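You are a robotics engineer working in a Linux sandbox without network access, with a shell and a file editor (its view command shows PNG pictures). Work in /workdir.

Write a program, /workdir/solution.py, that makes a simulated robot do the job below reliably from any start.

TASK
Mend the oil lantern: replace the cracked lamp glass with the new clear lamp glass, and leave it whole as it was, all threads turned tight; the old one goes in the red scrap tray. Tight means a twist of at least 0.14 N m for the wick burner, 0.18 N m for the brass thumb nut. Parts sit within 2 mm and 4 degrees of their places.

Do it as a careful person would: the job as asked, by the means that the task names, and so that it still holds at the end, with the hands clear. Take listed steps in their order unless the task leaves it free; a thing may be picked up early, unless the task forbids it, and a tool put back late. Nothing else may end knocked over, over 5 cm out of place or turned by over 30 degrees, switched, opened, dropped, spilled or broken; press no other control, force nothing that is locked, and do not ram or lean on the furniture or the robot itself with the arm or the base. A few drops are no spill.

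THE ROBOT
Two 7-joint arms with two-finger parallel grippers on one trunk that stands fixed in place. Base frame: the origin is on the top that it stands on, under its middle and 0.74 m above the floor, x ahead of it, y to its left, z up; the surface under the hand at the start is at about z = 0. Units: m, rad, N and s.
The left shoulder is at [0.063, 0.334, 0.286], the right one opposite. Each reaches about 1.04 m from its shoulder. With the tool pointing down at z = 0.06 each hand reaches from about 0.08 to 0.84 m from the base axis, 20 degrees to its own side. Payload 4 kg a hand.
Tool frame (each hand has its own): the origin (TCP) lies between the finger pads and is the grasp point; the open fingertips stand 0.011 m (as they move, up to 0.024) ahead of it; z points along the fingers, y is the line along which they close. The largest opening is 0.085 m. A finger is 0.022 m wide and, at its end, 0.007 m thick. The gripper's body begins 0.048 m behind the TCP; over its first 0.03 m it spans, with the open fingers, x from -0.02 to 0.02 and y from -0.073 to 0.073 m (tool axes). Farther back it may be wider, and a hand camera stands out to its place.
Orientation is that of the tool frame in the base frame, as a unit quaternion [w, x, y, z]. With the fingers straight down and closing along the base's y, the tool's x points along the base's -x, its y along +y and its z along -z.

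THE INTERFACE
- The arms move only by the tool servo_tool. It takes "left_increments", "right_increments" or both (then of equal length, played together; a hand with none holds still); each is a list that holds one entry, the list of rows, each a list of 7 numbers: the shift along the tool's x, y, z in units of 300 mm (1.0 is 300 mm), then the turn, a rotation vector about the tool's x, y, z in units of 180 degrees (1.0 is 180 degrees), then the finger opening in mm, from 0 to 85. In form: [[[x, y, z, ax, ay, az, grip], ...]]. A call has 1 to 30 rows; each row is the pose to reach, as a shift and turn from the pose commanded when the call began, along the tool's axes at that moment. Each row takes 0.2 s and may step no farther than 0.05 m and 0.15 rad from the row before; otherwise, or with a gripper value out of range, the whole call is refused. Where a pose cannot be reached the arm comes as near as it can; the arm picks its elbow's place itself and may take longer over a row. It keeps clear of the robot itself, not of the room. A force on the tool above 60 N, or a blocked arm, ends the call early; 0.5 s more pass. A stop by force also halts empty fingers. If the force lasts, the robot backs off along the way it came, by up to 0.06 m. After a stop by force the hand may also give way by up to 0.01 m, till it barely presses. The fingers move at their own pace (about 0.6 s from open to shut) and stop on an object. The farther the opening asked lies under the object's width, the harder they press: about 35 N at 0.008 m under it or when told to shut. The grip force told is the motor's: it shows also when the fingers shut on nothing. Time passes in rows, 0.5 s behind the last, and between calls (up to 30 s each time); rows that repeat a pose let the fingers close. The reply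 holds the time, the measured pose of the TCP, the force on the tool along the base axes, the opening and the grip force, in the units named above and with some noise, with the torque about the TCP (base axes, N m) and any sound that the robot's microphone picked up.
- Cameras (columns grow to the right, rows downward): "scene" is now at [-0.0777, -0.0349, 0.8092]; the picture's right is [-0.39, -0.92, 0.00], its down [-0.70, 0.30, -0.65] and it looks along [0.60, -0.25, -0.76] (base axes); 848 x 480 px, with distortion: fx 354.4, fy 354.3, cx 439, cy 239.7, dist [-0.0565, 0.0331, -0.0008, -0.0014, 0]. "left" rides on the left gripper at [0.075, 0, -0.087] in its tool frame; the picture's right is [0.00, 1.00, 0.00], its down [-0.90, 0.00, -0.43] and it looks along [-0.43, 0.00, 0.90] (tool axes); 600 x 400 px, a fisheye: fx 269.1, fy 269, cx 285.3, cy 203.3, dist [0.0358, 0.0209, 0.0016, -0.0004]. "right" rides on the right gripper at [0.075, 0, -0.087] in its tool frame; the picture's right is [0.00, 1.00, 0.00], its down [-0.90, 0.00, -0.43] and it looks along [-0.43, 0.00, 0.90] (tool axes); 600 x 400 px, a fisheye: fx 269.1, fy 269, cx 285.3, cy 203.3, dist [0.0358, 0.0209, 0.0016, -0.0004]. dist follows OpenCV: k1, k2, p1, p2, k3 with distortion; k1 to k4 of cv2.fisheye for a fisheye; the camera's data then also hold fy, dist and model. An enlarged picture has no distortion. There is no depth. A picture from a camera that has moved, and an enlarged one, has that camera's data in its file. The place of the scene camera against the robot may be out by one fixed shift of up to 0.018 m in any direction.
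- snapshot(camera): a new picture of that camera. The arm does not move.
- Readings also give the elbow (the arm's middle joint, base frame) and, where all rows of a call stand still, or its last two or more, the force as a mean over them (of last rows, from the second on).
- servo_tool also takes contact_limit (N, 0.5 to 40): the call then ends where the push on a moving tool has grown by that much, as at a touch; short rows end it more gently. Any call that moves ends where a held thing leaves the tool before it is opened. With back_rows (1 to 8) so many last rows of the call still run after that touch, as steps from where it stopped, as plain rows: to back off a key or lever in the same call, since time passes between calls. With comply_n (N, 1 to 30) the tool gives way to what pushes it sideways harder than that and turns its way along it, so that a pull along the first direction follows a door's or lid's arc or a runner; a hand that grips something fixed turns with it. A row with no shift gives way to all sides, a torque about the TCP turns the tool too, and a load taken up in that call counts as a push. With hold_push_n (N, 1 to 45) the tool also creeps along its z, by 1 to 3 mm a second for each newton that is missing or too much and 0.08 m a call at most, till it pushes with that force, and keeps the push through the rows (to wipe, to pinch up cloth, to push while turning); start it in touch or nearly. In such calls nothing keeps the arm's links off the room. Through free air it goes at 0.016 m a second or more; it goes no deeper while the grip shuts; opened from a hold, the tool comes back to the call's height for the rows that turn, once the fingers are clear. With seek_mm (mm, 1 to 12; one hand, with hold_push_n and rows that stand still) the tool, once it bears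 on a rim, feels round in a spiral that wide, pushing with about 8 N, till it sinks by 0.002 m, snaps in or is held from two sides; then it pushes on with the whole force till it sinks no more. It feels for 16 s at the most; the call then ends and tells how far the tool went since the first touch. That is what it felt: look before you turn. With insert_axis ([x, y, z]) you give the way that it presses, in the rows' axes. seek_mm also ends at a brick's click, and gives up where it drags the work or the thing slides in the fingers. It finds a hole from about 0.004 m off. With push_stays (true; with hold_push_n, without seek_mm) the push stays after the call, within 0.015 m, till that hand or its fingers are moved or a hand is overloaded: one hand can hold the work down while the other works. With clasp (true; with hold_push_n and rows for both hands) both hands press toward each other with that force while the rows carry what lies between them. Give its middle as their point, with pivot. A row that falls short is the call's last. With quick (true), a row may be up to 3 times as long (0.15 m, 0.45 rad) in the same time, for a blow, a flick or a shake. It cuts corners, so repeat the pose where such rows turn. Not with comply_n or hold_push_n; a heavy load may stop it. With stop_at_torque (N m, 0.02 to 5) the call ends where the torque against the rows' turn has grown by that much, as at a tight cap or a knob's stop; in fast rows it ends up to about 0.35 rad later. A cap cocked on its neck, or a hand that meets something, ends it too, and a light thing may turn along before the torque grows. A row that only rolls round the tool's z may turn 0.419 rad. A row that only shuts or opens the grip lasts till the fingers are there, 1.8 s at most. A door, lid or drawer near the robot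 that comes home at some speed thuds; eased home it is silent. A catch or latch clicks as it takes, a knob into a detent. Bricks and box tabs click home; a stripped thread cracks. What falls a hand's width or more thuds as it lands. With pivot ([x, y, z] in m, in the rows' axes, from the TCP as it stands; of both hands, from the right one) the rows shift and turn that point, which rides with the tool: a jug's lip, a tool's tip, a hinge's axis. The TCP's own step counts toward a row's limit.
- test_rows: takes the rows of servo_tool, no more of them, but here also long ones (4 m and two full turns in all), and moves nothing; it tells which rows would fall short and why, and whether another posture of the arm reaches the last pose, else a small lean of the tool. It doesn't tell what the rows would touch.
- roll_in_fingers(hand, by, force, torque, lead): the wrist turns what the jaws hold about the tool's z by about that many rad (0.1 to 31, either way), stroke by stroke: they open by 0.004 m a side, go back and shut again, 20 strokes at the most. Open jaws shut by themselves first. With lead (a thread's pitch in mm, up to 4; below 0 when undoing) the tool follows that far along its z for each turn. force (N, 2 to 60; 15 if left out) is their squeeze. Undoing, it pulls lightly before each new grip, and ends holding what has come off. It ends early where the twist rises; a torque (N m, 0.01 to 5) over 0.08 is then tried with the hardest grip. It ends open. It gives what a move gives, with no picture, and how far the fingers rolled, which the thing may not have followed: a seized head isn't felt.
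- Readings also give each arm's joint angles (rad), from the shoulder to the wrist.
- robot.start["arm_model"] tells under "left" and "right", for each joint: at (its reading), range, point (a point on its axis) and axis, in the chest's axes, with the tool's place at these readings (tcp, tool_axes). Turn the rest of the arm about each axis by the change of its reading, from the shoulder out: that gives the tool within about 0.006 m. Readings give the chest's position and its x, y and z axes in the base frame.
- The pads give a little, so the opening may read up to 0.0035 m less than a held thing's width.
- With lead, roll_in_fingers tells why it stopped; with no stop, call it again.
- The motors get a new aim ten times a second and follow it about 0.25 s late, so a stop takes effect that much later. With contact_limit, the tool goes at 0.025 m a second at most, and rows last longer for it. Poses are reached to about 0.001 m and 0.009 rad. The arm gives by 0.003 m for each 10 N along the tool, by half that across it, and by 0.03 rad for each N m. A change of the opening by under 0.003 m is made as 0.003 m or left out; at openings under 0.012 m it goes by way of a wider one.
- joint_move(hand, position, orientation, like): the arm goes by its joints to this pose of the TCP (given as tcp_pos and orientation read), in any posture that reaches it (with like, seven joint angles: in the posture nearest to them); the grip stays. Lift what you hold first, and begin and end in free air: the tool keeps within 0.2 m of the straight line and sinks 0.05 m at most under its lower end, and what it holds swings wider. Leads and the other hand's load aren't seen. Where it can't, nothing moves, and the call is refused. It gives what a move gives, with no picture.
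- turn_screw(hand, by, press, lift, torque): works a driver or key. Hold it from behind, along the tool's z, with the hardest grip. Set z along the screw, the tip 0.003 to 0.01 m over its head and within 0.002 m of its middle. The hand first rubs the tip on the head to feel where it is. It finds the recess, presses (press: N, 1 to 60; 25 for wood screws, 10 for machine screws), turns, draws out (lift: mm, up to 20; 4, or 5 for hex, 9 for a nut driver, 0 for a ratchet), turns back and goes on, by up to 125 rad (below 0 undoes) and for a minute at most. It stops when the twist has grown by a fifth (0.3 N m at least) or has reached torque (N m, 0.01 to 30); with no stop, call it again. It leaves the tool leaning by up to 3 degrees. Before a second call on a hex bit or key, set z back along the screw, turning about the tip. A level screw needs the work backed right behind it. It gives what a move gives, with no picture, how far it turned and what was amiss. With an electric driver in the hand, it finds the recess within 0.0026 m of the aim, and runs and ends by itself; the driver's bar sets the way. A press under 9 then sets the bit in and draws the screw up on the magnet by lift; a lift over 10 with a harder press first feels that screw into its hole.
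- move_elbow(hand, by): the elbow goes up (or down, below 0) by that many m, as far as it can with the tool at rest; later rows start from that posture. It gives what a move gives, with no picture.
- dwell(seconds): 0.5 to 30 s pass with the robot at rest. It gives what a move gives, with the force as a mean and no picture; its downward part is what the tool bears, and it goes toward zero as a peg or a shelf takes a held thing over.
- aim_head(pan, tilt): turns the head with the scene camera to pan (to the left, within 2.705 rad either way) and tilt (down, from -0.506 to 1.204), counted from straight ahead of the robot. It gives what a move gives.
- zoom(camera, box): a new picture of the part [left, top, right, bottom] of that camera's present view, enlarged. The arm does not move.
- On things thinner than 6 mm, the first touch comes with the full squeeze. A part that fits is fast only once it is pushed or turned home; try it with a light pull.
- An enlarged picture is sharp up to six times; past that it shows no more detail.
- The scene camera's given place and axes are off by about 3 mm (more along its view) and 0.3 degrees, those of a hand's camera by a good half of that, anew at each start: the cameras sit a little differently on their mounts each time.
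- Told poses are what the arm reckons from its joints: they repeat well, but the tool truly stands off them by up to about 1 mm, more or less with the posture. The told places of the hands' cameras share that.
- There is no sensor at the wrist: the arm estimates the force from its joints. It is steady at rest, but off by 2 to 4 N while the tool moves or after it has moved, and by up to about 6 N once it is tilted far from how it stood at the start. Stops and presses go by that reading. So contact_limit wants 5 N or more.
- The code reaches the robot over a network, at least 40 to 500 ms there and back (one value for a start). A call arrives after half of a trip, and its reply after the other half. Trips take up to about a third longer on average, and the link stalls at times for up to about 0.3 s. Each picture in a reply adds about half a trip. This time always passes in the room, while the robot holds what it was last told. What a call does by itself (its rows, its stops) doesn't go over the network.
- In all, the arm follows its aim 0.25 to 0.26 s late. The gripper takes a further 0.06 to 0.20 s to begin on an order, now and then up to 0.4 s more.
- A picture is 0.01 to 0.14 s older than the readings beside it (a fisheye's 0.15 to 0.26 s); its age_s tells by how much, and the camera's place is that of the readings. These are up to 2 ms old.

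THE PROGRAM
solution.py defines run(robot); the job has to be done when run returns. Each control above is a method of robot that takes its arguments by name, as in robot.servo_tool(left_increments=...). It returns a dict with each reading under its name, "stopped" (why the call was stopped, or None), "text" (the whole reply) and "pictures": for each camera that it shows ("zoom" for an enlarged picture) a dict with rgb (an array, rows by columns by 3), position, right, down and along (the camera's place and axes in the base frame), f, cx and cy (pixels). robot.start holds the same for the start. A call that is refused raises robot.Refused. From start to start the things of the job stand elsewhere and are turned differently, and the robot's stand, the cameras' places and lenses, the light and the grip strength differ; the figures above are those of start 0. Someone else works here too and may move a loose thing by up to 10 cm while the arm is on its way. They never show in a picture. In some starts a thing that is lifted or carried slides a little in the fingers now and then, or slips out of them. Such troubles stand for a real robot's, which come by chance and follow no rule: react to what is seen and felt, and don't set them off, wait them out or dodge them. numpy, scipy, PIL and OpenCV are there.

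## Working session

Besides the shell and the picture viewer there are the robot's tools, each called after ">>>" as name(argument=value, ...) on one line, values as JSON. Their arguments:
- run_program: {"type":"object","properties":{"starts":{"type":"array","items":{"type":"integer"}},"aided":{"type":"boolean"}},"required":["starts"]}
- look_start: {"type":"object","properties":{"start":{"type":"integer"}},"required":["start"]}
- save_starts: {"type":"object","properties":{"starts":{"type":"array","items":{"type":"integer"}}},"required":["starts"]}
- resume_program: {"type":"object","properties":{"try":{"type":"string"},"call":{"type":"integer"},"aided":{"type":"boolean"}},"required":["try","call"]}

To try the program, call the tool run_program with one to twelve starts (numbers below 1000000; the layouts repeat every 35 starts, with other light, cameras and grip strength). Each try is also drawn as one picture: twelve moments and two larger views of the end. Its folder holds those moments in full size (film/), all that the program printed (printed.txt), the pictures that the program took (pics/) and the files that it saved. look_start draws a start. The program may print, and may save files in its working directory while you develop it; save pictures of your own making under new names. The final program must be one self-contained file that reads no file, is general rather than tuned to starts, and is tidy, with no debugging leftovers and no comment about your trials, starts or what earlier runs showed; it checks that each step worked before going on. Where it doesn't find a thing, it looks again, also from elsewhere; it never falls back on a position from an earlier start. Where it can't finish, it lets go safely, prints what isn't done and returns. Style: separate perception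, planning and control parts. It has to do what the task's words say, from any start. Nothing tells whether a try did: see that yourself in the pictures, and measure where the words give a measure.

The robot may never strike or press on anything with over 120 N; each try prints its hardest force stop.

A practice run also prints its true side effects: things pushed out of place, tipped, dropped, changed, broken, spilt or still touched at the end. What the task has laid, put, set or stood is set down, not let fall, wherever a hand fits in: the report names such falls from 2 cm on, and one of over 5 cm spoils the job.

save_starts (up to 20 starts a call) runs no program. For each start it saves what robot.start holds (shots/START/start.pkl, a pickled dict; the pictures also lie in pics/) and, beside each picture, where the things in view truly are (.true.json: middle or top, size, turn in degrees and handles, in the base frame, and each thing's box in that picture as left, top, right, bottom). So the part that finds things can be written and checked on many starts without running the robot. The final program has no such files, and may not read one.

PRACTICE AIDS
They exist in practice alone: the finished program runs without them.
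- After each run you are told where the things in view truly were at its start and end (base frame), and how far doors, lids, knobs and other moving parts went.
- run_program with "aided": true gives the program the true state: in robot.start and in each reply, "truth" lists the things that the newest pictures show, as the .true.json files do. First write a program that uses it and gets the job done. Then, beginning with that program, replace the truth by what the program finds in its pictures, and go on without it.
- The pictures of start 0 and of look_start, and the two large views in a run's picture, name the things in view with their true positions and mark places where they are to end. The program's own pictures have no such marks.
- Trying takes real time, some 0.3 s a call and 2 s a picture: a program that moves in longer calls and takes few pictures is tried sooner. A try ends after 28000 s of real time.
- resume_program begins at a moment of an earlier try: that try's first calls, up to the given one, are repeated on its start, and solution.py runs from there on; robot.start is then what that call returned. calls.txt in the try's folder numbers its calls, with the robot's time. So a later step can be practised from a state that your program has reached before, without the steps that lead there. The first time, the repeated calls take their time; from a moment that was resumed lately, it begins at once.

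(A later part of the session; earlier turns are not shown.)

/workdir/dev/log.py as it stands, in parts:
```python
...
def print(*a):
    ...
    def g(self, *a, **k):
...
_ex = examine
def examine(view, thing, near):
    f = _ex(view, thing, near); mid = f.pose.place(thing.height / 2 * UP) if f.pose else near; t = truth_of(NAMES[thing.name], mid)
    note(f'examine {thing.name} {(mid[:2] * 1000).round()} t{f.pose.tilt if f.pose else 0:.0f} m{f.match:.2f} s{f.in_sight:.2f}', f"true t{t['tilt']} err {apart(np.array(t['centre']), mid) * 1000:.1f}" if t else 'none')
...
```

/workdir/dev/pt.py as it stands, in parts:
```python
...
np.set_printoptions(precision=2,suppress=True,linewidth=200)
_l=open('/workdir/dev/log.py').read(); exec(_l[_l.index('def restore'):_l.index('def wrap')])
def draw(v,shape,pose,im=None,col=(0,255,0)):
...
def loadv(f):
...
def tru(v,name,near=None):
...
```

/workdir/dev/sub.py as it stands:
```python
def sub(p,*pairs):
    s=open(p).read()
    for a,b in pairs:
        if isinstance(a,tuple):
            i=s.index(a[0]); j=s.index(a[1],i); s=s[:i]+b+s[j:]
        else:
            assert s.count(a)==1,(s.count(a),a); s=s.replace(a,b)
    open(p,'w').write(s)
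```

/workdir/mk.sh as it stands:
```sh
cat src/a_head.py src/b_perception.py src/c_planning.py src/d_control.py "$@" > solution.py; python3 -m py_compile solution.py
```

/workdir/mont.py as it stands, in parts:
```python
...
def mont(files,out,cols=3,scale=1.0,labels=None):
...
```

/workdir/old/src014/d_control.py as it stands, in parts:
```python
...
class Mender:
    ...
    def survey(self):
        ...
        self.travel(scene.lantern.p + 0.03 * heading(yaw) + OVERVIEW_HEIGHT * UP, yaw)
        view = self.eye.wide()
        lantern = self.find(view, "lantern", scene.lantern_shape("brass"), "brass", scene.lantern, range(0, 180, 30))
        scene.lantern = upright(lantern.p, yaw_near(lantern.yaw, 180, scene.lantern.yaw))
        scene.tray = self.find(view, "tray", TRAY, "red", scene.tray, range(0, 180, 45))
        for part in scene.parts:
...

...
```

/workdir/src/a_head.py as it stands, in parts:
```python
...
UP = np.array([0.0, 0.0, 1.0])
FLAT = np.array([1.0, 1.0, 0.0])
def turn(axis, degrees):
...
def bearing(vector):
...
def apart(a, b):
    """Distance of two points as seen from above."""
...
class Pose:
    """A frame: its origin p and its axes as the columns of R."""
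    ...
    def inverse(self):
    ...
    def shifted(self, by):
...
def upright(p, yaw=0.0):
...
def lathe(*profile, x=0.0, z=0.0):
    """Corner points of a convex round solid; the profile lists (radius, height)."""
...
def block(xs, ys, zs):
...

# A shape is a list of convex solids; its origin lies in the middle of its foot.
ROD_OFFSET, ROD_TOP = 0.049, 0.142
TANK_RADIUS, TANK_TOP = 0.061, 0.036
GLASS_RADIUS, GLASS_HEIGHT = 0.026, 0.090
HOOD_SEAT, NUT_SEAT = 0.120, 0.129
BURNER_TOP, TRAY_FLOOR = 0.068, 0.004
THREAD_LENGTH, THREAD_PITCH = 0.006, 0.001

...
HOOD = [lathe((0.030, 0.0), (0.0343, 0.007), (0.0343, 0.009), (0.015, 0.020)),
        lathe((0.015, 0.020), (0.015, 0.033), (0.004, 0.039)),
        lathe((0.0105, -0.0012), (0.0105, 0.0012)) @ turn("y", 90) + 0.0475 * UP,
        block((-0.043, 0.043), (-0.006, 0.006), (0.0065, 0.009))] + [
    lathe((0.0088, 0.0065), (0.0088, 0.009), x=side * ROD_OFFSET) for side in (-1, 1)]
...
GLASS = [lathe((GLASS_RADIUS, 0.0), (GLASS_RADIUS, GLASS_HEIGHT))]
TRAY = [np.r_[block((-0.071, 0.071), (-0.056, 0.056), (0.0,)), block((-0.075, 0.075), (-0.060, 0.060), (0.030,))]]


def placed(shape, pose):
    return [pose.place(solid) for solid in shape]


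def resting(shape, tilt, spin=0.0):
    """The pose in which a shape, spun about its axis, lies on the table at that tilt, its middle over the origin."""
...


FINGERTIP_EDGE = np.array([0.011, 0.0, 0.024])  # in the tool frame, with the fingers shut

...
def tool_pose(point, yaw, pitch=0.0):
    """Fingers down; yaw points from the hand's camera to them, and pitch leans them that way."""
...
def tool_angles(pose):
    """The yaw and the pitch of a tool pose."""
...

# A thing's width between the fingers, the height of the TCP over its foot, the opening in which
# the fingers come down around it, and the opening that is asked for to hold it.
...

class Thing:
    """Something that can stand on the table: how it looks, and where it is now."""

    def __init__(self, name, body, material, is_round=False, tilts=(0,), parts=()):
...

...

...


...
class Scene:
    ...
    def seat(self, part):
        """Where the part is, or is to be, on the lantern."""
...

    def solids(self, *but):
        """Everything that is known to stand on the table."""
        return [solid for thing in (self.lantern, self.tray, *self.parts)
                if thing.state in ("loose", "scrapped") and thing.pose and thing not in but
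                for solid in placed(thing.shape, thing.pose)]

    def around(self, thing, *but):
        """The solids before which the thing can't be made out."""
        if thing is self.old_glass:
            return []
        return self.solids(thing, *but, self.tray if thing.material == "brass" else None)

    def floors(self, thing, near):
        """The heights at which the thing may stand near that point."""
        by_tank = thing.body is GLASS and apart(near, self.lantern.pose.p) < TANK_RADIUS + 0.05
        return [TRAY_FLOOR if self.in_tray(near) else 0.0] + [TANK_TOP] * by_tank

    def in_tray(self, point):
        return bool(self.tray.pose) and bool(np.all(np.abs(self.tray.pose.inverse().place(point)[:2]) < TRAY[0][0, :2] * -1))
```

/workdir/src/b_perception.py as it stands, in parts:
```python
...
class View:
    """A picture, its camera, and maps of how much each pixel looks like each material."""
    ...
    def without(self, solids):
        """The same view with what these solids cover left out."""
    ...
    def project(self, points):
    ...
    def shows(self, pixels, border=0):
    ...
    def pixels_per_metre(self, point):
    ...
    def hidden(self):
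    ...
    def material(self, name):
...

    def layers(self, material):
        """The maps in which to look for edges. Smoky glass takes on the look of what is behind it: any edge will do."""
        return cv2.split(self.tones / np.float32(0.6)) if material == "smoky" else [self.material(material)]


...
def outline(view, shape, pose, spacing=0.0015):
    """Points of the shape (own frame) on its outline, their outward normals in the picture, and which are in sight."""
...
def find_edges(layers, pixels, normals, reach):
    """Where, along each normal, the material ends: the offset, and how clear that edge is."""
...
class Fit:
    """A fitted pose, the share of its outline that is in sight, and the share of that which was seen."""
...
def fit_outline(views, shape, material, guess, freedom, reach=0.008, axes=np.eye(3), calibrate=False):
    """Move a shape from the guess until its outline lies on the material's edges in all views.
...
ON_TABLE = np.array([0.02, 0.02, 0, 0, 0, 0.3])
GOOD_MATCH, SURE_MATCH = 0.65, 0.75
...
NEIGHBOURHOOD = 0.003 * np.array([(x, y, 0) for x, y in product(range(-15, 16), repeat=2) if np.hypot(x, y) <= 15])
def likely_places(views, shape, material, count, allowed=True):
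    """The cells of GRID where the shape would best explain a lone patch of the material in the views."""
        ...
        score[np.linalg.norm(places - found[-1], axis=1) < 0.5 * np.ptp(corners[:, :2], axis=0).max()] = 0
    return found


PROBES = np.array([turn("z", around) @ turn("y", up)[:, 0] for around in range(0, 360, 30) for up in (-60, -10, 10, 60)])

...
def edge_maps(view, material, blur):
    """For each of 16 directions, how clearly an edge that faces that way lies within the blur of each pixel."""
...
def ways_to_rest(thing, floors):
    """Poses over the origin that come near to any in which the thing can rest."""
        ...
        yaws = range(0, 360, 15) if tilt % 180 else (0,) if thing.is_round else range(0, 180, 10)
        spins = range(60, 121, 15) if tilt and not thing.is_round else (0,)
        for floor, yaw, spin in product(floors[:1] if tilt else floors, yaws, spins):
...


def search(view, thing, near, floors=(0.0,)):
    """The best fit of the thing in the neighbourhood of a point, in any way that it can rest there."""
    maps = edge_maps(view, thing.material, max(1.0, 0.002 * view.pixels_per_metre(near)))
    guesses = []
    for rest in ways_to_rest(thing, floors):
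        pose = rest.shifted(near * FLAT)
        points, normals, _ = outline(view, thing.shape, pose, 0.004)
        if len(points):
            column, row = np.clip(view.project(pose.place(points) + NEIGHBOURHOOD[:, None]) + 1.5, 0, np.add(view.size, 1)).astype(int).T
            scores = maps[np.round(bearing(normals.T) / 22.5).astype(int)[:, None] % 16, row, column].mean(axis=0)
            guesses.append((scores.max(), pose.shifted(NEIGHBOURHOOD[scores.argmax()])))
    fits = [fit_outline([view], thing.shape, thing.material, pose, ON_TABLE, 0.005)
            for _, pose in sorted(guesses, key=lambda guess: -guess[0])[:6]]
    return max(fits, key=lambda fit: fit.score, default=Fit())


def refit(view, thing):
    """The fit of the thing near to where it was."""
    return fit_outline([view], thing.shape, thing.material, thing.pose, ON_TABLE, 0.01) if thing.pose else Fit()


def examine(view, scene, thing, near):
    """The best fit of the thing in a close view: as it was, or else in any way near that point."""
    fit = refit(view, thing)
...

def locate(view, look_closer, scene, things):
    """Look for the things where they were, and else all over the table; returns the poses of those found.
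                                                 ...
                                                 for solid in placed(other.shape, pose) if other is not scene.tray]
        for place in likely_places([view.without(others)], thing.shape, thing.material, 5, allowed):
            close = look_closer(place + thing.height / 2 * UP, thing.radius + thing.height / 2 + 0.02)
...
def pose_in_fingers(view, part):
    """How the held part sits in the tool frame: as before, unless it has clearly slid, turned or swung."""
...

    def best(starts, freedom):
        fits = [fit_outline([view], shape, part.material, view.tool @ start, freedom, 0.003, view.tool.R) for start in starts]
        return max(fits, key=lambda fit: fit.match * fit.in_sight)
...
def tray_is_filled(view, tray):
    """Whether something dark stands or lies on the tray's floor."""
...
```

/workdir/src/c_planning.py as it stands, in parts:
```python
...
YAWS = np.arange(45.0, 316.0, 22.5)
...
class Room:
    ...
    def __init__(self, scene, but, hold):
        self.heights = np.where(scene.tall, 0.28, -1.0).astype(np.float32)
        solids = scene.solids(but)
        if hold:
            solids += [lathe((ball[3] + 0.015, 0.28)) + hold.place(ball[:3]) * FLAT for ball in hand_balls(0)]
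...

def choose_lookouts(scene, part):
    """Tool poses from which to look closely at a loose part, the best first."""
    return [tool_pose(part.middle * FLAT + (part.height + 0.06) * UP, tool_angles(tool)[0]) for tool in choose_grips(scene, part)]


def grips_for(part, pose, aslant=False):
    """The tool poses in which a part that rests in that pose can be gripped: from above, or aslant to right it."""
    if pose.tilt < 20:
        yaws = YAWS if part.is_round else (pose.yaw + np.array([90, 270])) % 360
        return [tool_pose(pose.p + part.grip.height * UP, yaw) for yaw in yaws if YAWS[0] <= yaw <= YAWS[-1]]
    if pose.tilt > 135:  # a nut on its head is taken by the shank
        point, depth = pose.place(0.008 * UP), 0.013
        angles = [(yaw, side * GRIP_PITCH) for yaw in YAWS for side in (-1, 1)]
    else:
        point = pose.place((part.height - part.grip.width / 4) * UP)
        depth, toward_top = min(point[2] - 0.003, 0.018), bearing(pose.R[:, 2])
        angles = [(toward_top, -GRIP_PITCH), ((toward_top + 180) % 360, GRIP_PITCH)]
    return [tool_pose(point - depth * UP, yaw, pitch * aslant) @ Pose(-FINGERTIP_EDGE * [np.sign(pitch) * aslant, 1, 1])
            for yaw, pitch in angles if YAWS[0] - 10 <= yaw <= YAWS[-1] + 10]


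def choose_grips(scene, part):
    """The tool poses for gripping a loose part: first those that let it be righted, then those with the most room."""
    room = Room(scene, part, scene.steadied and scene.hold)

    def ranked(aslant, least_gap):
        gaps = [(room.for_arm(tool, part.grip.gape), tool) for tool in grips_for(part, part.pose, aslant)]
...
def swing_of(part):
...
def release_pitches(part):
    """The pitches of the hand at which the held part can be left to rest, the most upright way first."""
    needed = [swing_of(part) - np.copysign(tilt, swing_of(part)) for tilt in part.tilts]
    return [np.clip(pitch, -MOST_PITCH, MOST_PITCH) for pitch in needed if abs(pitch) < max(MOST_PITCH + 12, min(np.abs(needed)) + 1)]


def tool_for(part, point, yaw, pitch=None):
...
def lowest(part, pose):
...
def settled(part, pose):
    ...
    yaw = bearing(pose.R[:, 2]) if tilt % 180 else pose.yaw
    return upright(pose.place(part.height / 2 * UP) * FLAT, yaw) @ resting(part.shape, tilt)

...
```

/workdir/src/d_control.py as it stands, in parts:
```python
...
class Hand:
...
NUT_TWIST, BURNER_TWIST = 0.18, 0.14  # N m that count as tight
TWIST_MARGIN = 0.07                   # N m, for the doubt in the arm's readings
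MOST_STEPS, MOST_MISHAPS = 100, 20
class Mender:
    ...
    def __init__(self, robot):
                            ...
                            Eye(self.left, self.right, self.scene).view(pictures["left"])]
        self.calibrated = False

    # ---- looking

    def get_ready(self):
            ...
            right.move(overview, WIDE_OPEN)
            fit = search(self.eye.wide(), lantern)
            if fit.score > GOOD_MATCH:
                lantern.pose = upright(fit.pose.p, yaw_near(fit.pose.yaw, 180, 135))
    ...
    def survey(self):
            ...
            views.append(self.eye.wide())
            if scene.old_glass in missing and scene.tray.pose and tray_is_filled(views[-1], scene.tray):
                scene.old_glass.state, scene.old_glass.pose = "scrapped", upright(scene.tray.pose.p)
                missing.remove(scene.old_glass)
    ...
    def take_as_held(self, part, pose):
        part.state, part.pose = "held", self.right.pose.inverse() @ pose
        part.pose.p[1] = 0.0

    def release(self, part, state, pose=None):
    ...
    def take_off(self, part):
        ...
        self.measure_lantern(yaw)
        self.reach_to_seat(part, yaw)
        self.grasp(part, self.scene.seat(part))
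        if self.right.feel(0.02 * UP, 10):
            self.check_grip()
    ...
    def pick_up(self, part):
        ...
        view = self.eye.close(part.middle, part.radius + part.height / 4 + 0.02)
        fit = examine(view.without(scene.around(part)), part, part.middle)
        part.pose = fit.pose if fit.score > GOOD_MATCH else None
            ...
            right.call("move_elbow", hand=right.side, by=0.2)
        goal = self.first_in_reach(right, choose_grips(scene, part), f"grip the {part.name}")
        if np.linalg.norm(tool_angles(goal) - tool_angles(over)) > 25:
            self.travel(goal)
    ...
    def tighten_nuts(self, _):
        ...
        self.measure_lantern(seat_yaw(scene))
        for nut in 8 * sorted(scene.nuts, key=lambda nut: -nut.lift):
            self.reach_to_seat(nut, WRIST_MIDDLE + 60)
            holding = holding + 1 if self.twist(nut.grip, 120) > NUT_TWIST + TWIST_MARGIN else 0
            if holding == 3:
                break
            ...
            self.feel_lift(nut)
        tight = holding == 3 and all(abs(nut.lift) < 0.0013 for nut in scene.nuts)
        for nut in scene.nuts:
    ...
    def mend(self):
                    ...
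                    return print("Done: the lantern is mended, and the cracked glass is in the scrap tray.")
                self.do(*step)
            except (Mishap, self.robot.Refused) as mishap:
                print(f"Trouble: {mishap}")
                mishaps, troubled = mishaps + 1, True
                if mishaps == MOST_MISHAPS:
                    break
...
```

```bash
cd /workdir && python3 - <<'E'
exec(open('dev/sub.py').read())
sub('src/a_head.py',
 ('''# A shape is a list of convex''','''def rounded(half_x, half_y, radius, z):
    """Points around a level rectangle with round corners."""
    return np.concatenate([lathe((radius, z))[::2] + (x * (half_x - radius), y * (half_y - radius), 0)
                           for x, y in product((-1, 1), repeat=2)])


# A shape is a list of convex'''),
 (('TRAY = [np.r_','\n\n\ndef placed'),'''TRAY = [np.r_[rounded(0.0704, 0.0549, 0.0075, 0.0), rounded(*TRAY_HALF, 0.010, TRAY_TOP)]]
TRAY_WALLS = [rounded(*TRAY_HALF, 0.010, TRAY_FLOOR)] + [
    block(side * (TRAY_HALF[0] - np.array([0, 0.004])), (-TRAY_HALF[1], TRAY_HALF[1]), (TRAY_TOP,)) for side in (-1, 1)] + [
    block((-TRAY_HALF[0], TRAY_HALF[0]), side * (TRAY_HALF[1] - np.array([0, 0.004])), (TRAY_TOP,)) for side in (-1, 1)]'''),
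 ('BURNER_TOP, TRAY_FLOOR = 0.068, 0.004\n','BURNER_TOP = 0.068\nTRAY_HALF, TRAY_FLOOR, TRAY_TOP = (0.0747, 0.0592), 0.004, 0.029\n'),
 (("# A thing's width between",'\n\nclass Thing'),'''# A thing's width between the fingers; how far from its foot the TCP is when it stands, and the fingertips
# are when it lies; the opening in which the fingers come down around it, and that asked for to hold it.
Grip = namedtuple("Grip", "width height lying gape squeeze")
NUT_GRIP = Grip(0.025, 0.034, 0.030, 0.038, 0.006)
HOOD_GRIP = Grip(0.030, 0.043, 0.034, 0.050, 0.015)
GLASS_GRIP = Grip(0.051, 0.082, 0.077, 0.076, 0.047)
BURNER_GRIP = Grip(0.028, 0.032, None, 0.042, 0.018)
'''),
 ('def resting(shape, tilt, spin=0.0):','def resting(shape, tilt, spin=90.0):'),
 (('    def solids(self','    def floors'),'''    def solids(self, *but):
        """Everything that is known to stand on the table."""
        glasses = [(glass.body, self.seat(glass)) for glass in (self.old_glass, self.new_glass) if glass.on_lantern]
        others = [(thing.shape, thing.pose) for thing in (self.lantern, self.tray, *self.parts)
                  if thing.state in ("loose", "scrapped") and thing.pose and thing not in but]
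        return [solid for shape, pose in glasses + others for solid in placed(shape, pose)]

    def around(self, thing, *but):
        """The solids before which the thing can't be made out."""
        if thing is self.old_glass:
            return []
        return self.solids(thing, *but, self.tray if thing.material == "brass" else None)

'''),
 ('''        return [TRAY_FLOOR if self.in_tray(near) else 0.0] + [TANK_TOP] * by_tank''','''        return [TRAY_FLOOR * (thing in self.parts and self.in_tray(near))] + [TANK_TOP] * by_tank'''),
 ('''bool(self.tray.pose) and bool(np.all(np.abs(self.tray.pose.inverse().place(point)[:2]) < TRAY[0][0, :2] * -1))''','''self.tray.pose is not None and all(np.abs(self.tray.pose.inverse().place(point)[:2]) < TRAY_HALF)'''),
 )
sub('src/b_perception.py',
 ('spins = range(60, 121, 15) if tilt and not thing.is_round else (0,)','spins = range(60, 121, 15) if tilt and not thing.is_round else (90,)'),
 (('''        for place in likely_places([view.without(others)]''','''    return found


def pose_in'''),'''        places = likely_places([view.without(others)], thing.shape, thing.material, 5, allowed)
        for place in places + (places_of_fall(scene) if thing is scene.old_glass else []):
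            close = look_closer(place + thing.height / 2 * UP, thing.radius + thing.height / 2 + 0.03)
            fit = examine(close.without(others), scene, thing, place)
            if fit.score > SURE_MATCH and (thing is scene.lantern or apart(fit.pose.p, scene.lantern.pose.p) > 0.008):
                found[thing] = fit.pose
                break
'''),
 ('def locate(view','''def places_of_fall(scene):
    """Where the cracked glass may have come down without showing as a dark patch: on the tank, or in the tray."""
    return [scene.lantern.pose.place((side * 0.035, 0, 0)) for side in (-1, 1)] + ([scene.tray.pose.p] if scene.tray.pose else [])


def locate(view'''),
 )
sub('src/c_planning.py',
 ('''        solids = scene.solids(but)
''','''        solids = scene.solids(but, scene.tray) + (placed(TRAY_WALLS, scene.tray.pose) if but is not scene.tray else [])
'''),
 (('def choose_lookouts','def choose_grips'),'''def choose_lookouts(scene, part):
    """Tool poses from which to look closely at a loose part, the best first."""
    top = np.concatenate(placed(part.shape, part.pose))[:, 2].max()
    heights = (max(top + 0.06, 0.096 if top < TANK_TOP + GLASS_HEIGHT - 0.005 else ROD_TOP + 0.04), 0.27)
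    return [tool_pose(part.middle * FLAT + height * UP, tool_angles(tool)[0]) for height in heights for tool in choose_grips(scene, part)]


def grips_for(part, pose, aslant=False):
    """The tool poses in which a part that rests in that pose can be gripped: from above, or aslant to right it."""
    if pose.tilt < 20:
        yaws = YAWS if part.is_round else (pose.yaw + np.array([90, 270])) % 360
        return [tool_pose(pose.p + part.grip.height * UP, yaw) for yaw in yaws if YAWS[0] <= yaw <= YAWS[-1]]
    pitch = GRIP_PITCH if aslant else 20.0 * (not part.is_round)  # the hood's brim overhangs its knob
    if pose.tilt > 135:  # a nut on its head is taken by the shank
        grips = [(pose.place(-0.005 * UP * -1) - 0.010 * UP, yaw, side * pitch) for yaw in YAWS for side in (-1, 1)]
    else:
        grips = []
        for end in (pose, pose @ END_OVER_END) if part.body is GLASS else (pose,):
            point, toward_top = end.place(part.grip.lying * UP), bearing(end.R[:, 2])
            point[2] = max(point[2] - 0.018, lowest(part, pose) + 0.003)
            grips += [(point, toward_top, -pitch), (point, (toward_top + 180) % 360, pitch)]
    return [tool_pose(point, yaw, lean) @ Pose(-FINGERTIP_EDGE * [np.sign(lean), 1, 1])
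            for point, yaw, lean in grips if YAWS[0] - 10 <= yaw <= YAWS[-1] + 10]


'''.replace("pose.place(-0.005 * UP * -1) - 0.010 * UP","pose.place(0.021 * UP)")),
 ('''    needed = [swing_of(part) - np.copysign(tilt, swing_of(part)) for tilt in part.tilts]
    return [np.clip(pitch, -MOST_PITCH, MOST_PITCH) for pitch in needed if abs(pitch) < max(MOST_PITCH + 12, min(np.abs(needed)) + 1)]
''','''    needed = [swing_of(part) - np.copysign(tilt, swing_of(part)) for tilt in part.tilts]
    limit = max(MOST_PITCH + (45 if part.body is HOOD else 12), min(np.abs(needed)) + 1)  # the rest it tips by itself
    return [np.clip(pitch, -MOST_PITCH, MOST_PITCH) for pitch in needed if abs(pitch) < limit]
'''),
 ('    return upright(pose.place(part.height / 2 * UP) * FLAT, yaw) @ resting(part.shape, tilt)','    return upright(pose.place(part.height / 2 * UP) * FLAT, yaw) @ resting(part.shape, tilt, 90 * bool(tilt))'),
 )
sub('src/a_head.py',('def resting(shape, tilt, spin=90.0):','def resting(shape, tilt, spin):'),
 ('FINGERTIP_EDGE = np','END_OVER_END = Pose(GLASS_HEIGHT * UP, turn("x", 180))  # leaves a glass as it was\nFINGERTIP_EDGE = np'))
sub('src/b_perception.py',('if tilt and not thing.is_round else (90,)','if tilt and not thing.is_round else (0,)'))
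sub('src/d_control.py',
 ('TWIST_MARGIN = 0.07                   # N m','TWIST_MARGIN = 0.045                  # N m'),
 ('        self.calibrated = False\n','        self.calibrated = False\n        self.setbacks = 0  # mishaps since the last step that went through\n'),
 ('fit = search(self.eye.wide(), lantern)\n','view = self.eye.wide()\n            fits = [search(view, lantern, near) for near in likely_places([view], lantern.shape, lantern.material, 3)]\n            fit = max(fits, key=lambda fit: fit.score, default=Fit())\n'),
 ('''            if scene.old_glass in missing and scene.tray.pose and tray_is_filled(views[-1], scene.tray):
''','''            if scene.old_glass in missing and self.setbacks > 3 and tray_is_filled(views[-1], scene.tray):
'''),
 ('''        part.pose.p[1] = 0.0
''','''        if part.body is GLASS and part.pose.tilt < 80:
            part.pose = part.pose @ END_OVER_END
        part.pose.p[1] = 0.0
'''),
 ('''        self.reach_to_seat(part, yaw)
        self.grasp(part, self.scene.seat(part))
''','''        if part.state == "askew" and part.body is GLASS and self.setbacks > 1:
            part.state, part.pose = "loose", None
            raise Mishap(f"the {part.name} stands off its seat")
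        self.reach_to_seat(part, yaw)
        self.grasp(part, self.scene.seat(part))
'''),
 ('examine(view.without(scene.around(part)), part, part.middle)','examine(view.without(scene.around(part)), scene, part, part.middle)'),
 ('''        goal = self.first_in_reach(right, choose_grips(scene, part), f"grip the {part.name}")
''','''        grips, tried = choose_grips(scene, part), max(self.setbacks - 1, 0)
        goal = self.first_in_reach(right, grips[tried:] + grips[:tried], f"grip the {part.name}")
'''),
 ('for nut in 8 * sorted','for nut in 10 * sorted'),('            if holding == 3:','            if holding == 4:'),('tight = holding == 3 and','tight = holding == 4 and'),
 ('''                self.do(*step)
''','''                self.do(*step)
                self.setbacks = 0
'''),
 ('mishaps, troubled = mishaps + 1, True\n','mishaps, self.setbacks, troubled = mishaps + 1, self.setbacks + 1, True\n'),
 )
sub('dev/log.py',('def examine(view, thing, near):\n    f = _ex(view, thing, near)','def examine(view, scene, thing, near):\n    f = _ex(view, scene, thing, near)'))
E
sh mk.sh dev/log.py dev/drop.py; grep -n "def choose_lookouts" -A6 src/c_planning.py
python3 t21.py 017_start31/v206:old_glass 017_start36/v181:old_glass 016_start18/v182:old_glass 016_start18/v186:old_glass 016_start12/v122:hood 016_start12/v126:hood 016_start24/v184:old_glass 2>&1 | tail
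```

```text
117:def choose_lookouts(scene, part):
118-    """Tool poses from which to look closely at a loose part, the best first."""
119-    top = np.concatenate(placed(part.shape, part.pose))[:, 2].max()
120-    heights = (max(top + 0.06, 0.096 if top < TANK_TOP + GLASS_HEIGHT - 0.005 else ROD_TOP + 0.04), 0.27)
121-    return [tool_pose(part.middle * FLAT + height * UP, tool_angles(tool)[0]) for height in heights for tool in choose_grips(scene, part)]
122-
123-
016_start18/v182:old_glass 0.89 0.99 [ 406.48 -320.07   26.  ] 90 [0.409, -0.32, 0.026] 90 ['loose', 'loose', 'loose', 'loose', 'loose']
016_start18/v186:old_glass 0.85 0.89 [ 406.59 -321.36   26.  ] 90 [0.409, -0.32, 0.026] 90 ['loose', 'loose', 'loose', 'loose', 'loose']
016_start12/v122:hood 0.71 1.00 [ 562.87 -367.12   19.66] 120 [0.564, -0.367, 0.019] 120 ['loose', 'loose', 'loose', 'fitted', 'loose']
016_start12/v126:hood 0.77 1.00 [ 562.82 -365.92   19.74] 120 [0.564, -0.367, 0.019] 120 ['loose', 'loose', 'loose', 'fitted', 'loose']
Traceback (most recent call last):
  File "/workdir/t21.py", line 5, in <module>
    f,name=a.split(':'); v=loadv(f); s=v.scene; th=getattr(s,name) if name[:3]!='nut' else s.nuts[int(name[3])]
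                           ~~~~~^^^
  File "<string>", line 12, in loadv
FileNotFoundError: [Errno 2] No such file or directory: '/workdir/runs/016_start24/v184.pkl'
```

```bash
cd /workdir && python3 - <<'E'
exec(open('dev/sub.py').read())
sub('src/c_planning.py',(('    top = np.concatenate(placed(part.shape, part.pose))','\n\n\ndef grips_for'),'''    points = (part.middle + (part.height / 2 + 0.06) * UP, part.middle * FLAT + 0.27 * UP)
    return [tool_pose(point, tool_angles(tool)[0]) for point, tool in product(points, choose_grips(scene, part))]'''))
E
ls runs/016_start24/v18* ; python3 t21.py 017_start31/v206:old_glass 017_start36/v181:old_glass 016_start18/v182:old_glass 016_start18/v190:old_glass 016_start12/v122:hood 016_start12/v126:hood 2>&1 | tail
```

```text
runs/016_start24/v183.pkl
runs/016_start24/v185.pkl
runs/016_start24/v187.pkl
017_start31/v206:old_glass 0.86 1.00 [ 755.24 -416.16   30.  ] 90 [0.757, -0.417, 0.029] 90 ['loose', 'loose', 'loose', 'loose', 'loose']
017_start36/v181:old_glass 0.55 1.00 [ 697.   -372.72   49.  ] 0 [0.7, -0.375, 0.049] 0 ['loose', 'loose', 'loose', 'loose', 'loose']
016_start18/v182:old_glass 0.89 0.99 [ 406.48 -320.07   26.  ] 90 [0.409, -0.32, 0.026] 90 ['loose', 'loose', 'loose', 'loose', 'loose']
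016_start18/v190:old_glass 0.86 1.00 [ 407.76 -320.03   26.  ] 90 [0.409, -0.32, 0.026] 90 ['loose', 'loose', 'loose', 'loose', 'loose']
016_start12/v122:hood 0.71 1.00 [ 562.87 -367.12   19.66] 120 [0.564, -0.367, 0.019] 120 ['loose', 'loose', 'loose', 'fitted', 'loose']
016_start12/v126:hood 0.77 1.00 [ 562.82 -365.92   19.74] 120 [0.564, -0.367, 0.019] 120 ['loose', 'loose', 'loose', 'fitted', 'loose']
```

View /workdir/v/m.png

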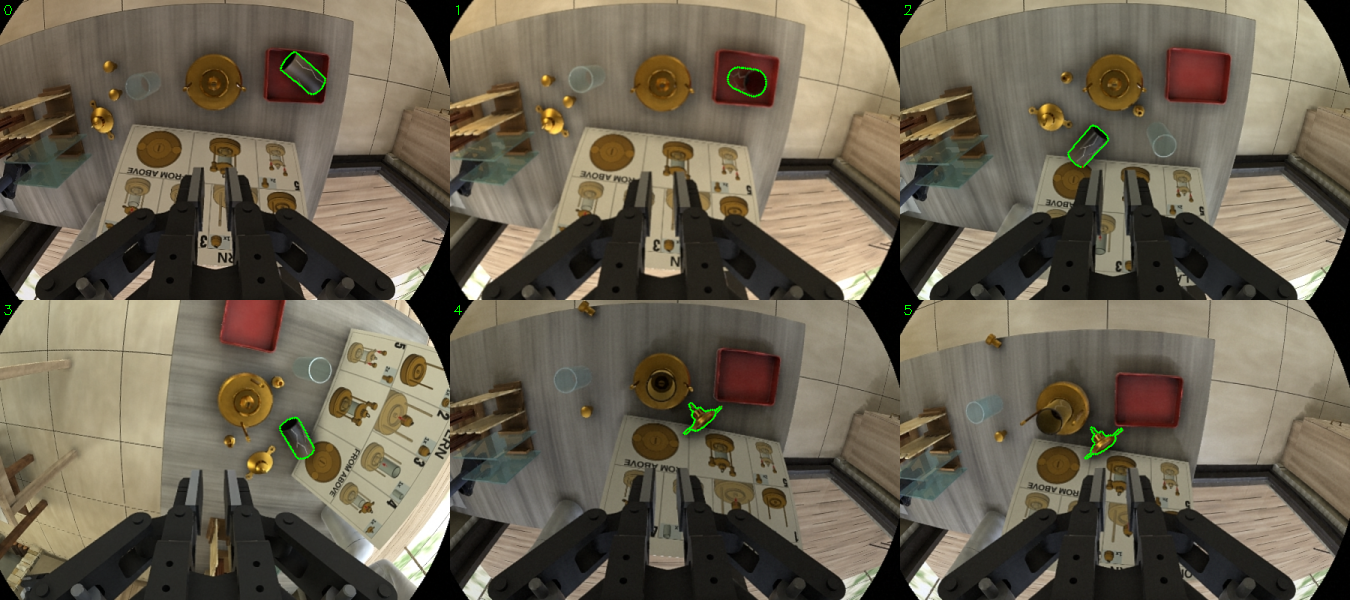

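```bash
cd /workdir && cat > t23.py <<'E'
exec(open('dev/pt.py').read())
def setscale(k): View.layers=lambda self,m:cv2.split(self.tones/np.float32(k)) if m=='smoky' else [self.material(m)]
tray=[];hand=[];empty=[]
for f in sorted(glob.glob('runs/017_start*/v*.pkl')):
    p=pickle.load(open(f,'rb')); st=p['state']['things'][5]['state']
    if p.get('model')=='fisheye' or p['state']['things'][1]['pose'] is None: continue
    if st=='held': hand.append(f); continue
    if len(tray)>14 and len(empty)>14: continue
    v=loadv(f); s=v.scene
    px=v.project(s.tray.pose.place(block((-.03,.03),(-.03,.03),(0,.09))))
    if v.shows(px,5).all() and not v.hidden[px[:,1].astype(int),px[:,0].astype(int)].any(): (tray if st=='scrapped' else empty).append(f)
print(len(tray),len(hand),len(empty))
for k in (0.6,0.4,0.3):
    setscale(k); o=[];e=[];h=[]
    for f in tray[:10]:
        v=loadv(f); s=v.scene; t=tru(v,'cracked'); fit=search(v,s.old_glass,s.tray.pose.p,[TRAY_FLOOR]); o.append(f"{fit.score:.2f}/{apart(fit.pose.place(.045*UP),np.array(t['centre']))*1000:.0f}")
    for f in empty[:10]:
        v=loadv(f); s=v.scene; fit=search(v,s.old_glass,s.tray.pose.p,[TRAY_FLOOR]); e.append(f"{fit.score:.2f}")
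    for f in hand:
        v=loadv(f); s=v.scene; t=tru(v,'cracked'); true=v.tool.inverse().place(np.array(t['centre']))
        P=pose_in_fingers(v.without(s.solids()),s.old_glass); h.append(f"{(s.old_glass.middle-true)[2]*1000:.0f}>{(P.place(.045*UP)-true)[2]*1000:.0f}")
    print(k,'tray',*o,'\n  empty',*e,'\n  hand',*h)
E
python3 t23.py
```

```text
0 9 3
0.6 tray 
  empty 0.47 0.52 0.47 
  hand 0>2 1>13 0>14 0>13 0>0 -0>12 -0>3 0>14 -0>3
0.4 tray 
  empty 0.36 0.53 0.50 
  hand 0>2 1>13 0>0 0>13 0>0 -0>12 -0>3 0>14 -0>3
0.3 tray 
  empty 0.39 0.41 0.51 
  hand 0>2 1>13 0>0 0>13 0>0 -0>12 -0>3 0>14 -0>3
```

```bash
cd /workdir && python3 - <<'E'
exec(open('dev/sub.py').read())
sub('src/b_perception.py',
 ('''    def layers(self, material):
        """The maps in which to look for edges. Smoky glass takes on the look of what is behind it: any edge will do."""
        return cv2.split(self.tones / np.float32(0.6)) if material == "smoky" else [self.material(material)]
''','''    def layers(self, material):
        """The maps in which to look for edges. Smoky glass takes on the look of what is behind it: any edge will do."""
        return cv2.split(self.tones / np.float32(0.4)) if material == "smoky" else [self.material(material)]
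'''),
 ('''    def best(starts, freedom):
        fits = [fit_outline([view], shape, part.material,''','''    material = "dark" if part.material == "smoky" else part.material

    def best(starts, freedom):
        fits = [fit_outline([view], shape, material,'''))
E
sed -i 's/^for k in (0.6,0.4,0.3)/for k in (0.4,)/' t23.py; python3 t23.py; python3 t21.py 017_start28/v295:old_glass 017_start28/v294:old_glass 017_start28/v296:old_glass  017_start32/v211:old_glass 017_start36/v181:old_glass 016_start24/v183:old_glass| cut -c1-110
```

```text
0 9 3
0.4 tray 
  empty 0.36 0.53 0.50 
  hand 0>2 1>1 0>0 0>0 0>0 -0>-0 -0>-0 0>0 -0>3
017_start28/v295:old_glass 0.53 1.00 [ 719.65 -392.97   30.  ] 90 [0.706, -0.38, 0.049] 0 ['loose', 'loose', '
017_start28/v294:old_glass 0.55 1.00 [ 719.92 -394.19   30.  ] 90 [0.706, -0.38, 0.049] 0 ['loose', 'loose', '
017_start28/v296:old_glass 0.55 1.00 [ 719.56 -393.73   30.  ] 90 [0.706, -0.38, 0.049] 0 ['loose', 'loose', '
017_start32/v211:old_glass 0.54 0.81 [ 706.89 -382.77   49.  ] 0 [0.706, -0.382, 0.049] 0 ['loose', 'loose', '
017_start36/v181:old_glass 0.55 1.00 [ 697.   -372.71   49.  ] 0 [0.7, -0.375, 0.049] 0 ['loose', 'loose', 'lo
016_start24/v183:old_glass 0.46 1.00 [ 672.16 -354.35   49.  ] 0 [0.677, -0.359, 0.049] 0 ['loose', 'loose', '
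```

View /workdir/v/m.png

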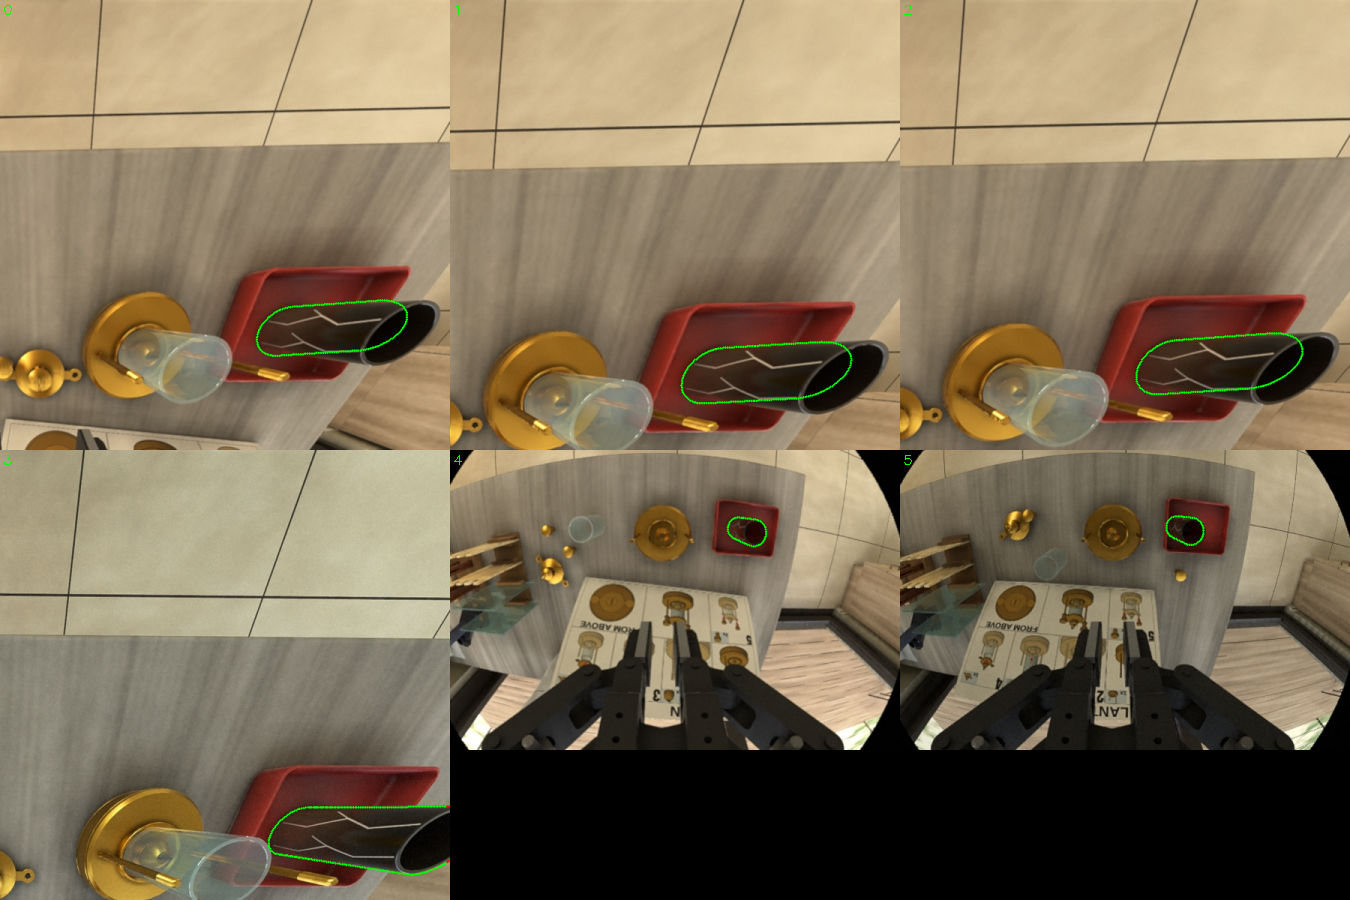

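```bash
cd /workdir && cat > t24.py <<'E'
exec(open('dev/pt.py').read())
from mont import mont
ims=[]
for f in ('017_start32/v211','017_start28/v295','017_start36/v181'):
    v=loadv(f); t=tru(v,'cracked'); g=upright(np.array(t['centre'])-0.045*UP)
    fit=fit_outline([v],GLASS,'smoky',g,ON_TABLE,0.003); pose=fit.pose
    pts,n,ok=outline(v,GLASS,pose); px=v.project(pose.place(pts)); z=v.focal[0]/np.linalg.norm(pose.place(pts)-v.camera.p,axis=1)
    off,st=find_edges(v.layers('smoky'),px,n,max(3,0.004*z.mean()))
    print(f,round(fit.match,2),(pose.p-g.p)*1000,'px/mm',z.mean()/1000); k=max(1,len(pts)//28)
    print(' z',*[f'{a*1000:.0f}:{b:.1f}/{c:.2f}' for a,b,c in zip(pts[ok,2][::k],(off/z*1000)[ok][::k],st[ok][::k])])
    im=v.picture['rgb'][:,:,::-1].copy(); lo=np.maximum(px.min(0).astype(int)-10,0); hi=px.max(0).astype(int)+10; S=int(600/(hi-lo).max())+1
    im=cv2.resize(im[lo[1]:hi[1],lo[0]:hi[0]],None,fx=S,fy=S,interpolation=cv2.INTER_CUBIC); im=(255*(im/255.)**0.6).astype(np.uint8)
    for p in px[::2]: cv2.circle(im,tuple(((p-lo+.5)*S).astype(int)),1,(0,255,0),-1)
    ims.append(im)
mont(ims,'v/m.png',3,0.7)
E
python3 t24.py
```

```text
017_start32/v211 0.55 [ 0.82 -0.69  0.  ] px/mm 0.6793809327034955
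 z 90:-5.9/3.36 90:-5.8/3.20 90:-5.7/1.95 84:-3.7/1.54 72:-3.8/2.04 60:0.2/3.18 49:-0.1/1.77 37:0.1/1.70 25:-0.5/0.97 13:-4.6/0.53 1:-4.7/0.46 0:2.5/2.98 0:-0.1/1.43 0:-1.1/1.25 0:-2.0/0.57 6:-3.1/0.70 15:-1.5/0.65 25:-6.0/1.30 35:-0.6/1.17 44:1.2/1.61 54:2.9/2.02 63:3.1/2.01 73:-0.3/1.75
017_start28/v295 0.49 [-0.5  -0.63  0.  ] px/mm 0.681939626553771
 z 90:-2.2/0.79 90:-5.8/1.98 90:-5.9/2.70 90:-5.8/3.44 90:-5.8/3.40 90:-5.7/3.02 90:-4.2/2.20 81:-3.7/2.14 68:0.6/2.60 56:0.9/2.68 44:0.2/1.54 31:-0.1/1.08 19:-0.3/0.56 7:-6.3/0.62 0:3.1/0.41 0:-1.1/1.30 0:-0.6/1.40 0:-0.2/1.06 0:-3.1/0.61 8:-3.1/0.67 18:-0.6/0.70 28:-1.6/0.82 38:0.3/0.96 48:0.3/1.13 57:1.8/1.78 67:3.3/2.24 77:-0.5/1.65 87:-5.5/2.51 90:0.2/1.23 90:-2.2/0.77
017_start36/v181 0.6 [-1.95  1.32  0.  ] px/mm 0.5998015614855275
 z 90:-1.8/2.66 90:-3.2/2.60 90:-4.7/2.45 90:-5.3/2.70 90:-6.3/2.33 90:-6.2/2.22 90:-6.2/2.28 90:-6.1/2.61 79:-6.3/2.22 60:-4.3/0.72 41:-0.0/0.60 23:-1.0/0.60 4:-1.6/1.09 0:-1.0/0.72 0:-2.2/0.80 0:-2.2/0.87 0:-2.2/0.99 0:-2.7/1.18 0:-2.3/0.83 0:-1.2/0.83 0:-0.6/0.77 0:-0.5/0.67 13:1.8/0.55 32:-3.9/1.07 50:-5.7/1.02 68:-6.4/2.33 87:-4.2/3.55 90:-3.1/3.17 90:-2.5/3.07 90:-3.6/3.23 90:-3.7/3.25 90:-2.8/2.70
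```

View /workdir/v/m.png

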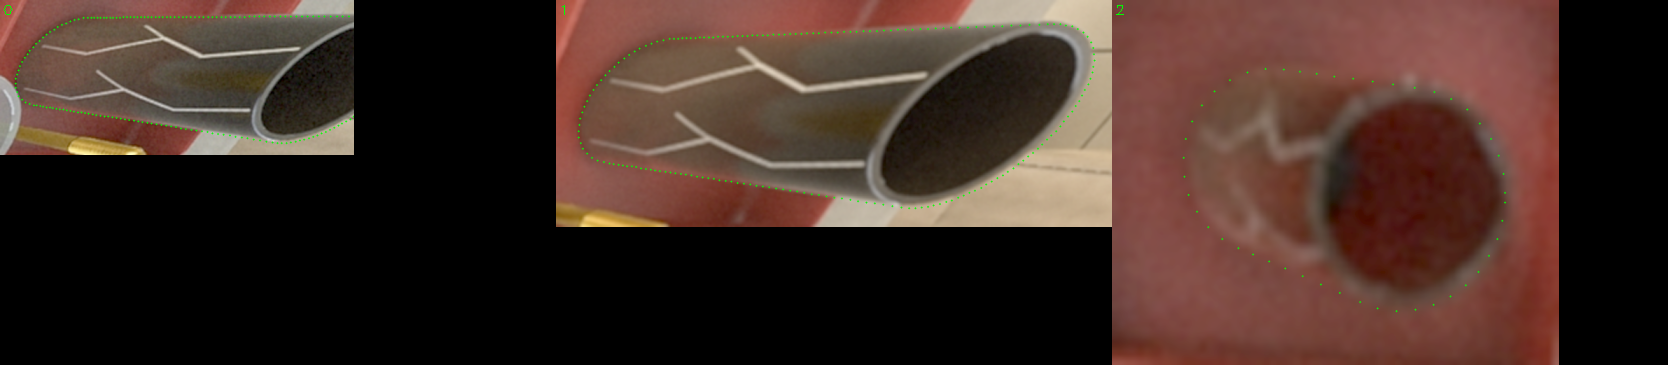

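```bash
cd /workdir && python3 - <<'E'
exec(open('dev/sub.py').read())
sub('src/b_perception.py',(('def search(view','def refit('),'''def search(view, thing, near, floors=(0.0,)):
    """The best fit of the thing in the neighbourhood of a point, in any way that it can rest there."""
    maps = edge_maps(view, thing.material, max(1.0, 0.002 * view.pixels_per_metre(near)))

    def best_shift(pose):
        points, normals, in_sight = outline(view, thing.shape, pose, 0.004)
        if not len(points):
            return Fit(pose)
        pixels = view.project(pose.place(points) + NEIGHBOURHOOD[:, None])
        column, row = np.clip(pixels + 1.5, 0, np.add(view.size, 1)).astype(int).T
        scores = maps[np.round(bearing(normals.T) / 22.5).astype(int)[:, None] % 16, row, column].mean(axis=0)
        return Fit(pose.shifted(NEIGHBOURHOOD[scores.argmax()]), scores.max(), in_sight.mean())

    rough = sorted((best_shift(rest.shifted(near * FLAT)) for rest in ways_to_rest(thing, floors)), key=lambda fit: -fit.match)
    if thing.material == "smoky":  # its doubled edges allow no finer fit
        return max((best_shift(fit.pose) for fit in rough[:6]), key=lambda fit: fit.score)
    fits = [fit_outline([view], thing.shape, thing.material, fit.pose, ON_TABLE, 0.005) for fit in rough[:6]]
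    return max(fits, key=lambda fit: fit.score)


'''))
E
cat > t25.py <<'E'
exec(open('dev/pt.py').read())
def setscale(k): View.layers=lambda self,m:cv2.split(self.tones/np.float32(k)) if m=='smoky' else [self.material(m)]
pos='017_start28/v295 017_start32/v211 017_start36/v181 016_start24/v183 016_start24/v185 017_start31/v206 016_start18/v182 016_start18/v186 016_start18/v190'.split()
neg=[('017_start33/v016','tray'),('017_start36/v016','tray'),('017_start35/v261','L'),('017_start35/v275','L'),('016_start18/v182','L'),('016_start18/v190','L'),('017_start31/v206','L'),('017_start31/v206',(0.45,-0.42)),('017_start31/v206',(0.25,0)),('017_start35/v278',(0.255,-.245)),('017_start35/v270',(.16,-.1))]
for k in (0.4,0.7,1.2,2):
    setscale(k); o=[];e=[]
    for f in pos:
        v=loadv(f); s=v.scene; t=tru(v,'cracked'); near=np.array(t['centre'])*FLAT+[.015,-.01,0]; fit=search(v,s.old_glass,near,s.floors(s.old_glass,near)); o.append(f"{fit.score:.2f}/{np.linalg.norm(fit.pose.place(.045*UP)-np.array(t['centre']))*1000:.0f}")
    for f,w in neg:
        v=loadv(f); s=v.scene; near=np.array(tru(v,'tray')['centre'])*FLAT if w=='tray' else s.lantern.pose.place((.035,0,0)) if w=='L' else np.r_[w,0]
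        fit=search(v,s.old_glass,near,s.floors(s.old_glass,near)); e.append(f"{fit.score:.2f}")
    print(k,'pos',*o,'\n  neg',*e)
E
python3 t25.py
```

```text
0.4 pos 0.99/1 0.93/27 0.99/1 0.99/1 0.99/4 0.99/5 0.97/1 0.99/4 0.97/4 
  neg 0.76 0.71 1.00 1.00 1.00 0.92 1.00 0.78 0.92 0.68 0.84
0.7 pos 0.98/1 0.90/27 0.98/1 0.99/1 0.98/4 0.99/2 0.92/1 0.96/4 0.94/4 
  neg 0.66 0.63 0.99 0.95 0.98 0.84 1.00 0.79 0.89 0.57 0.77
1.2 pos 0.92/1 0.82/27 0.96/1 0.96/1 0.96/4 0.98/2 0.85/1 0.91/3 0.87/4 
  neg 0.57 0.56 0.92 0.79 0.96 0.80 0.99 0.74 0.82 0.47 0.69
2 pos 0.81/1 0.72/2 0.84/1 0.89/4 0.89/4 0.97/4 0.74/1 0.83/3 0.77/2 
  neg 0.54 0.53 0.65 0.55 0.90 0.72 0.94 0.66 0.76 0.46 0.48
```

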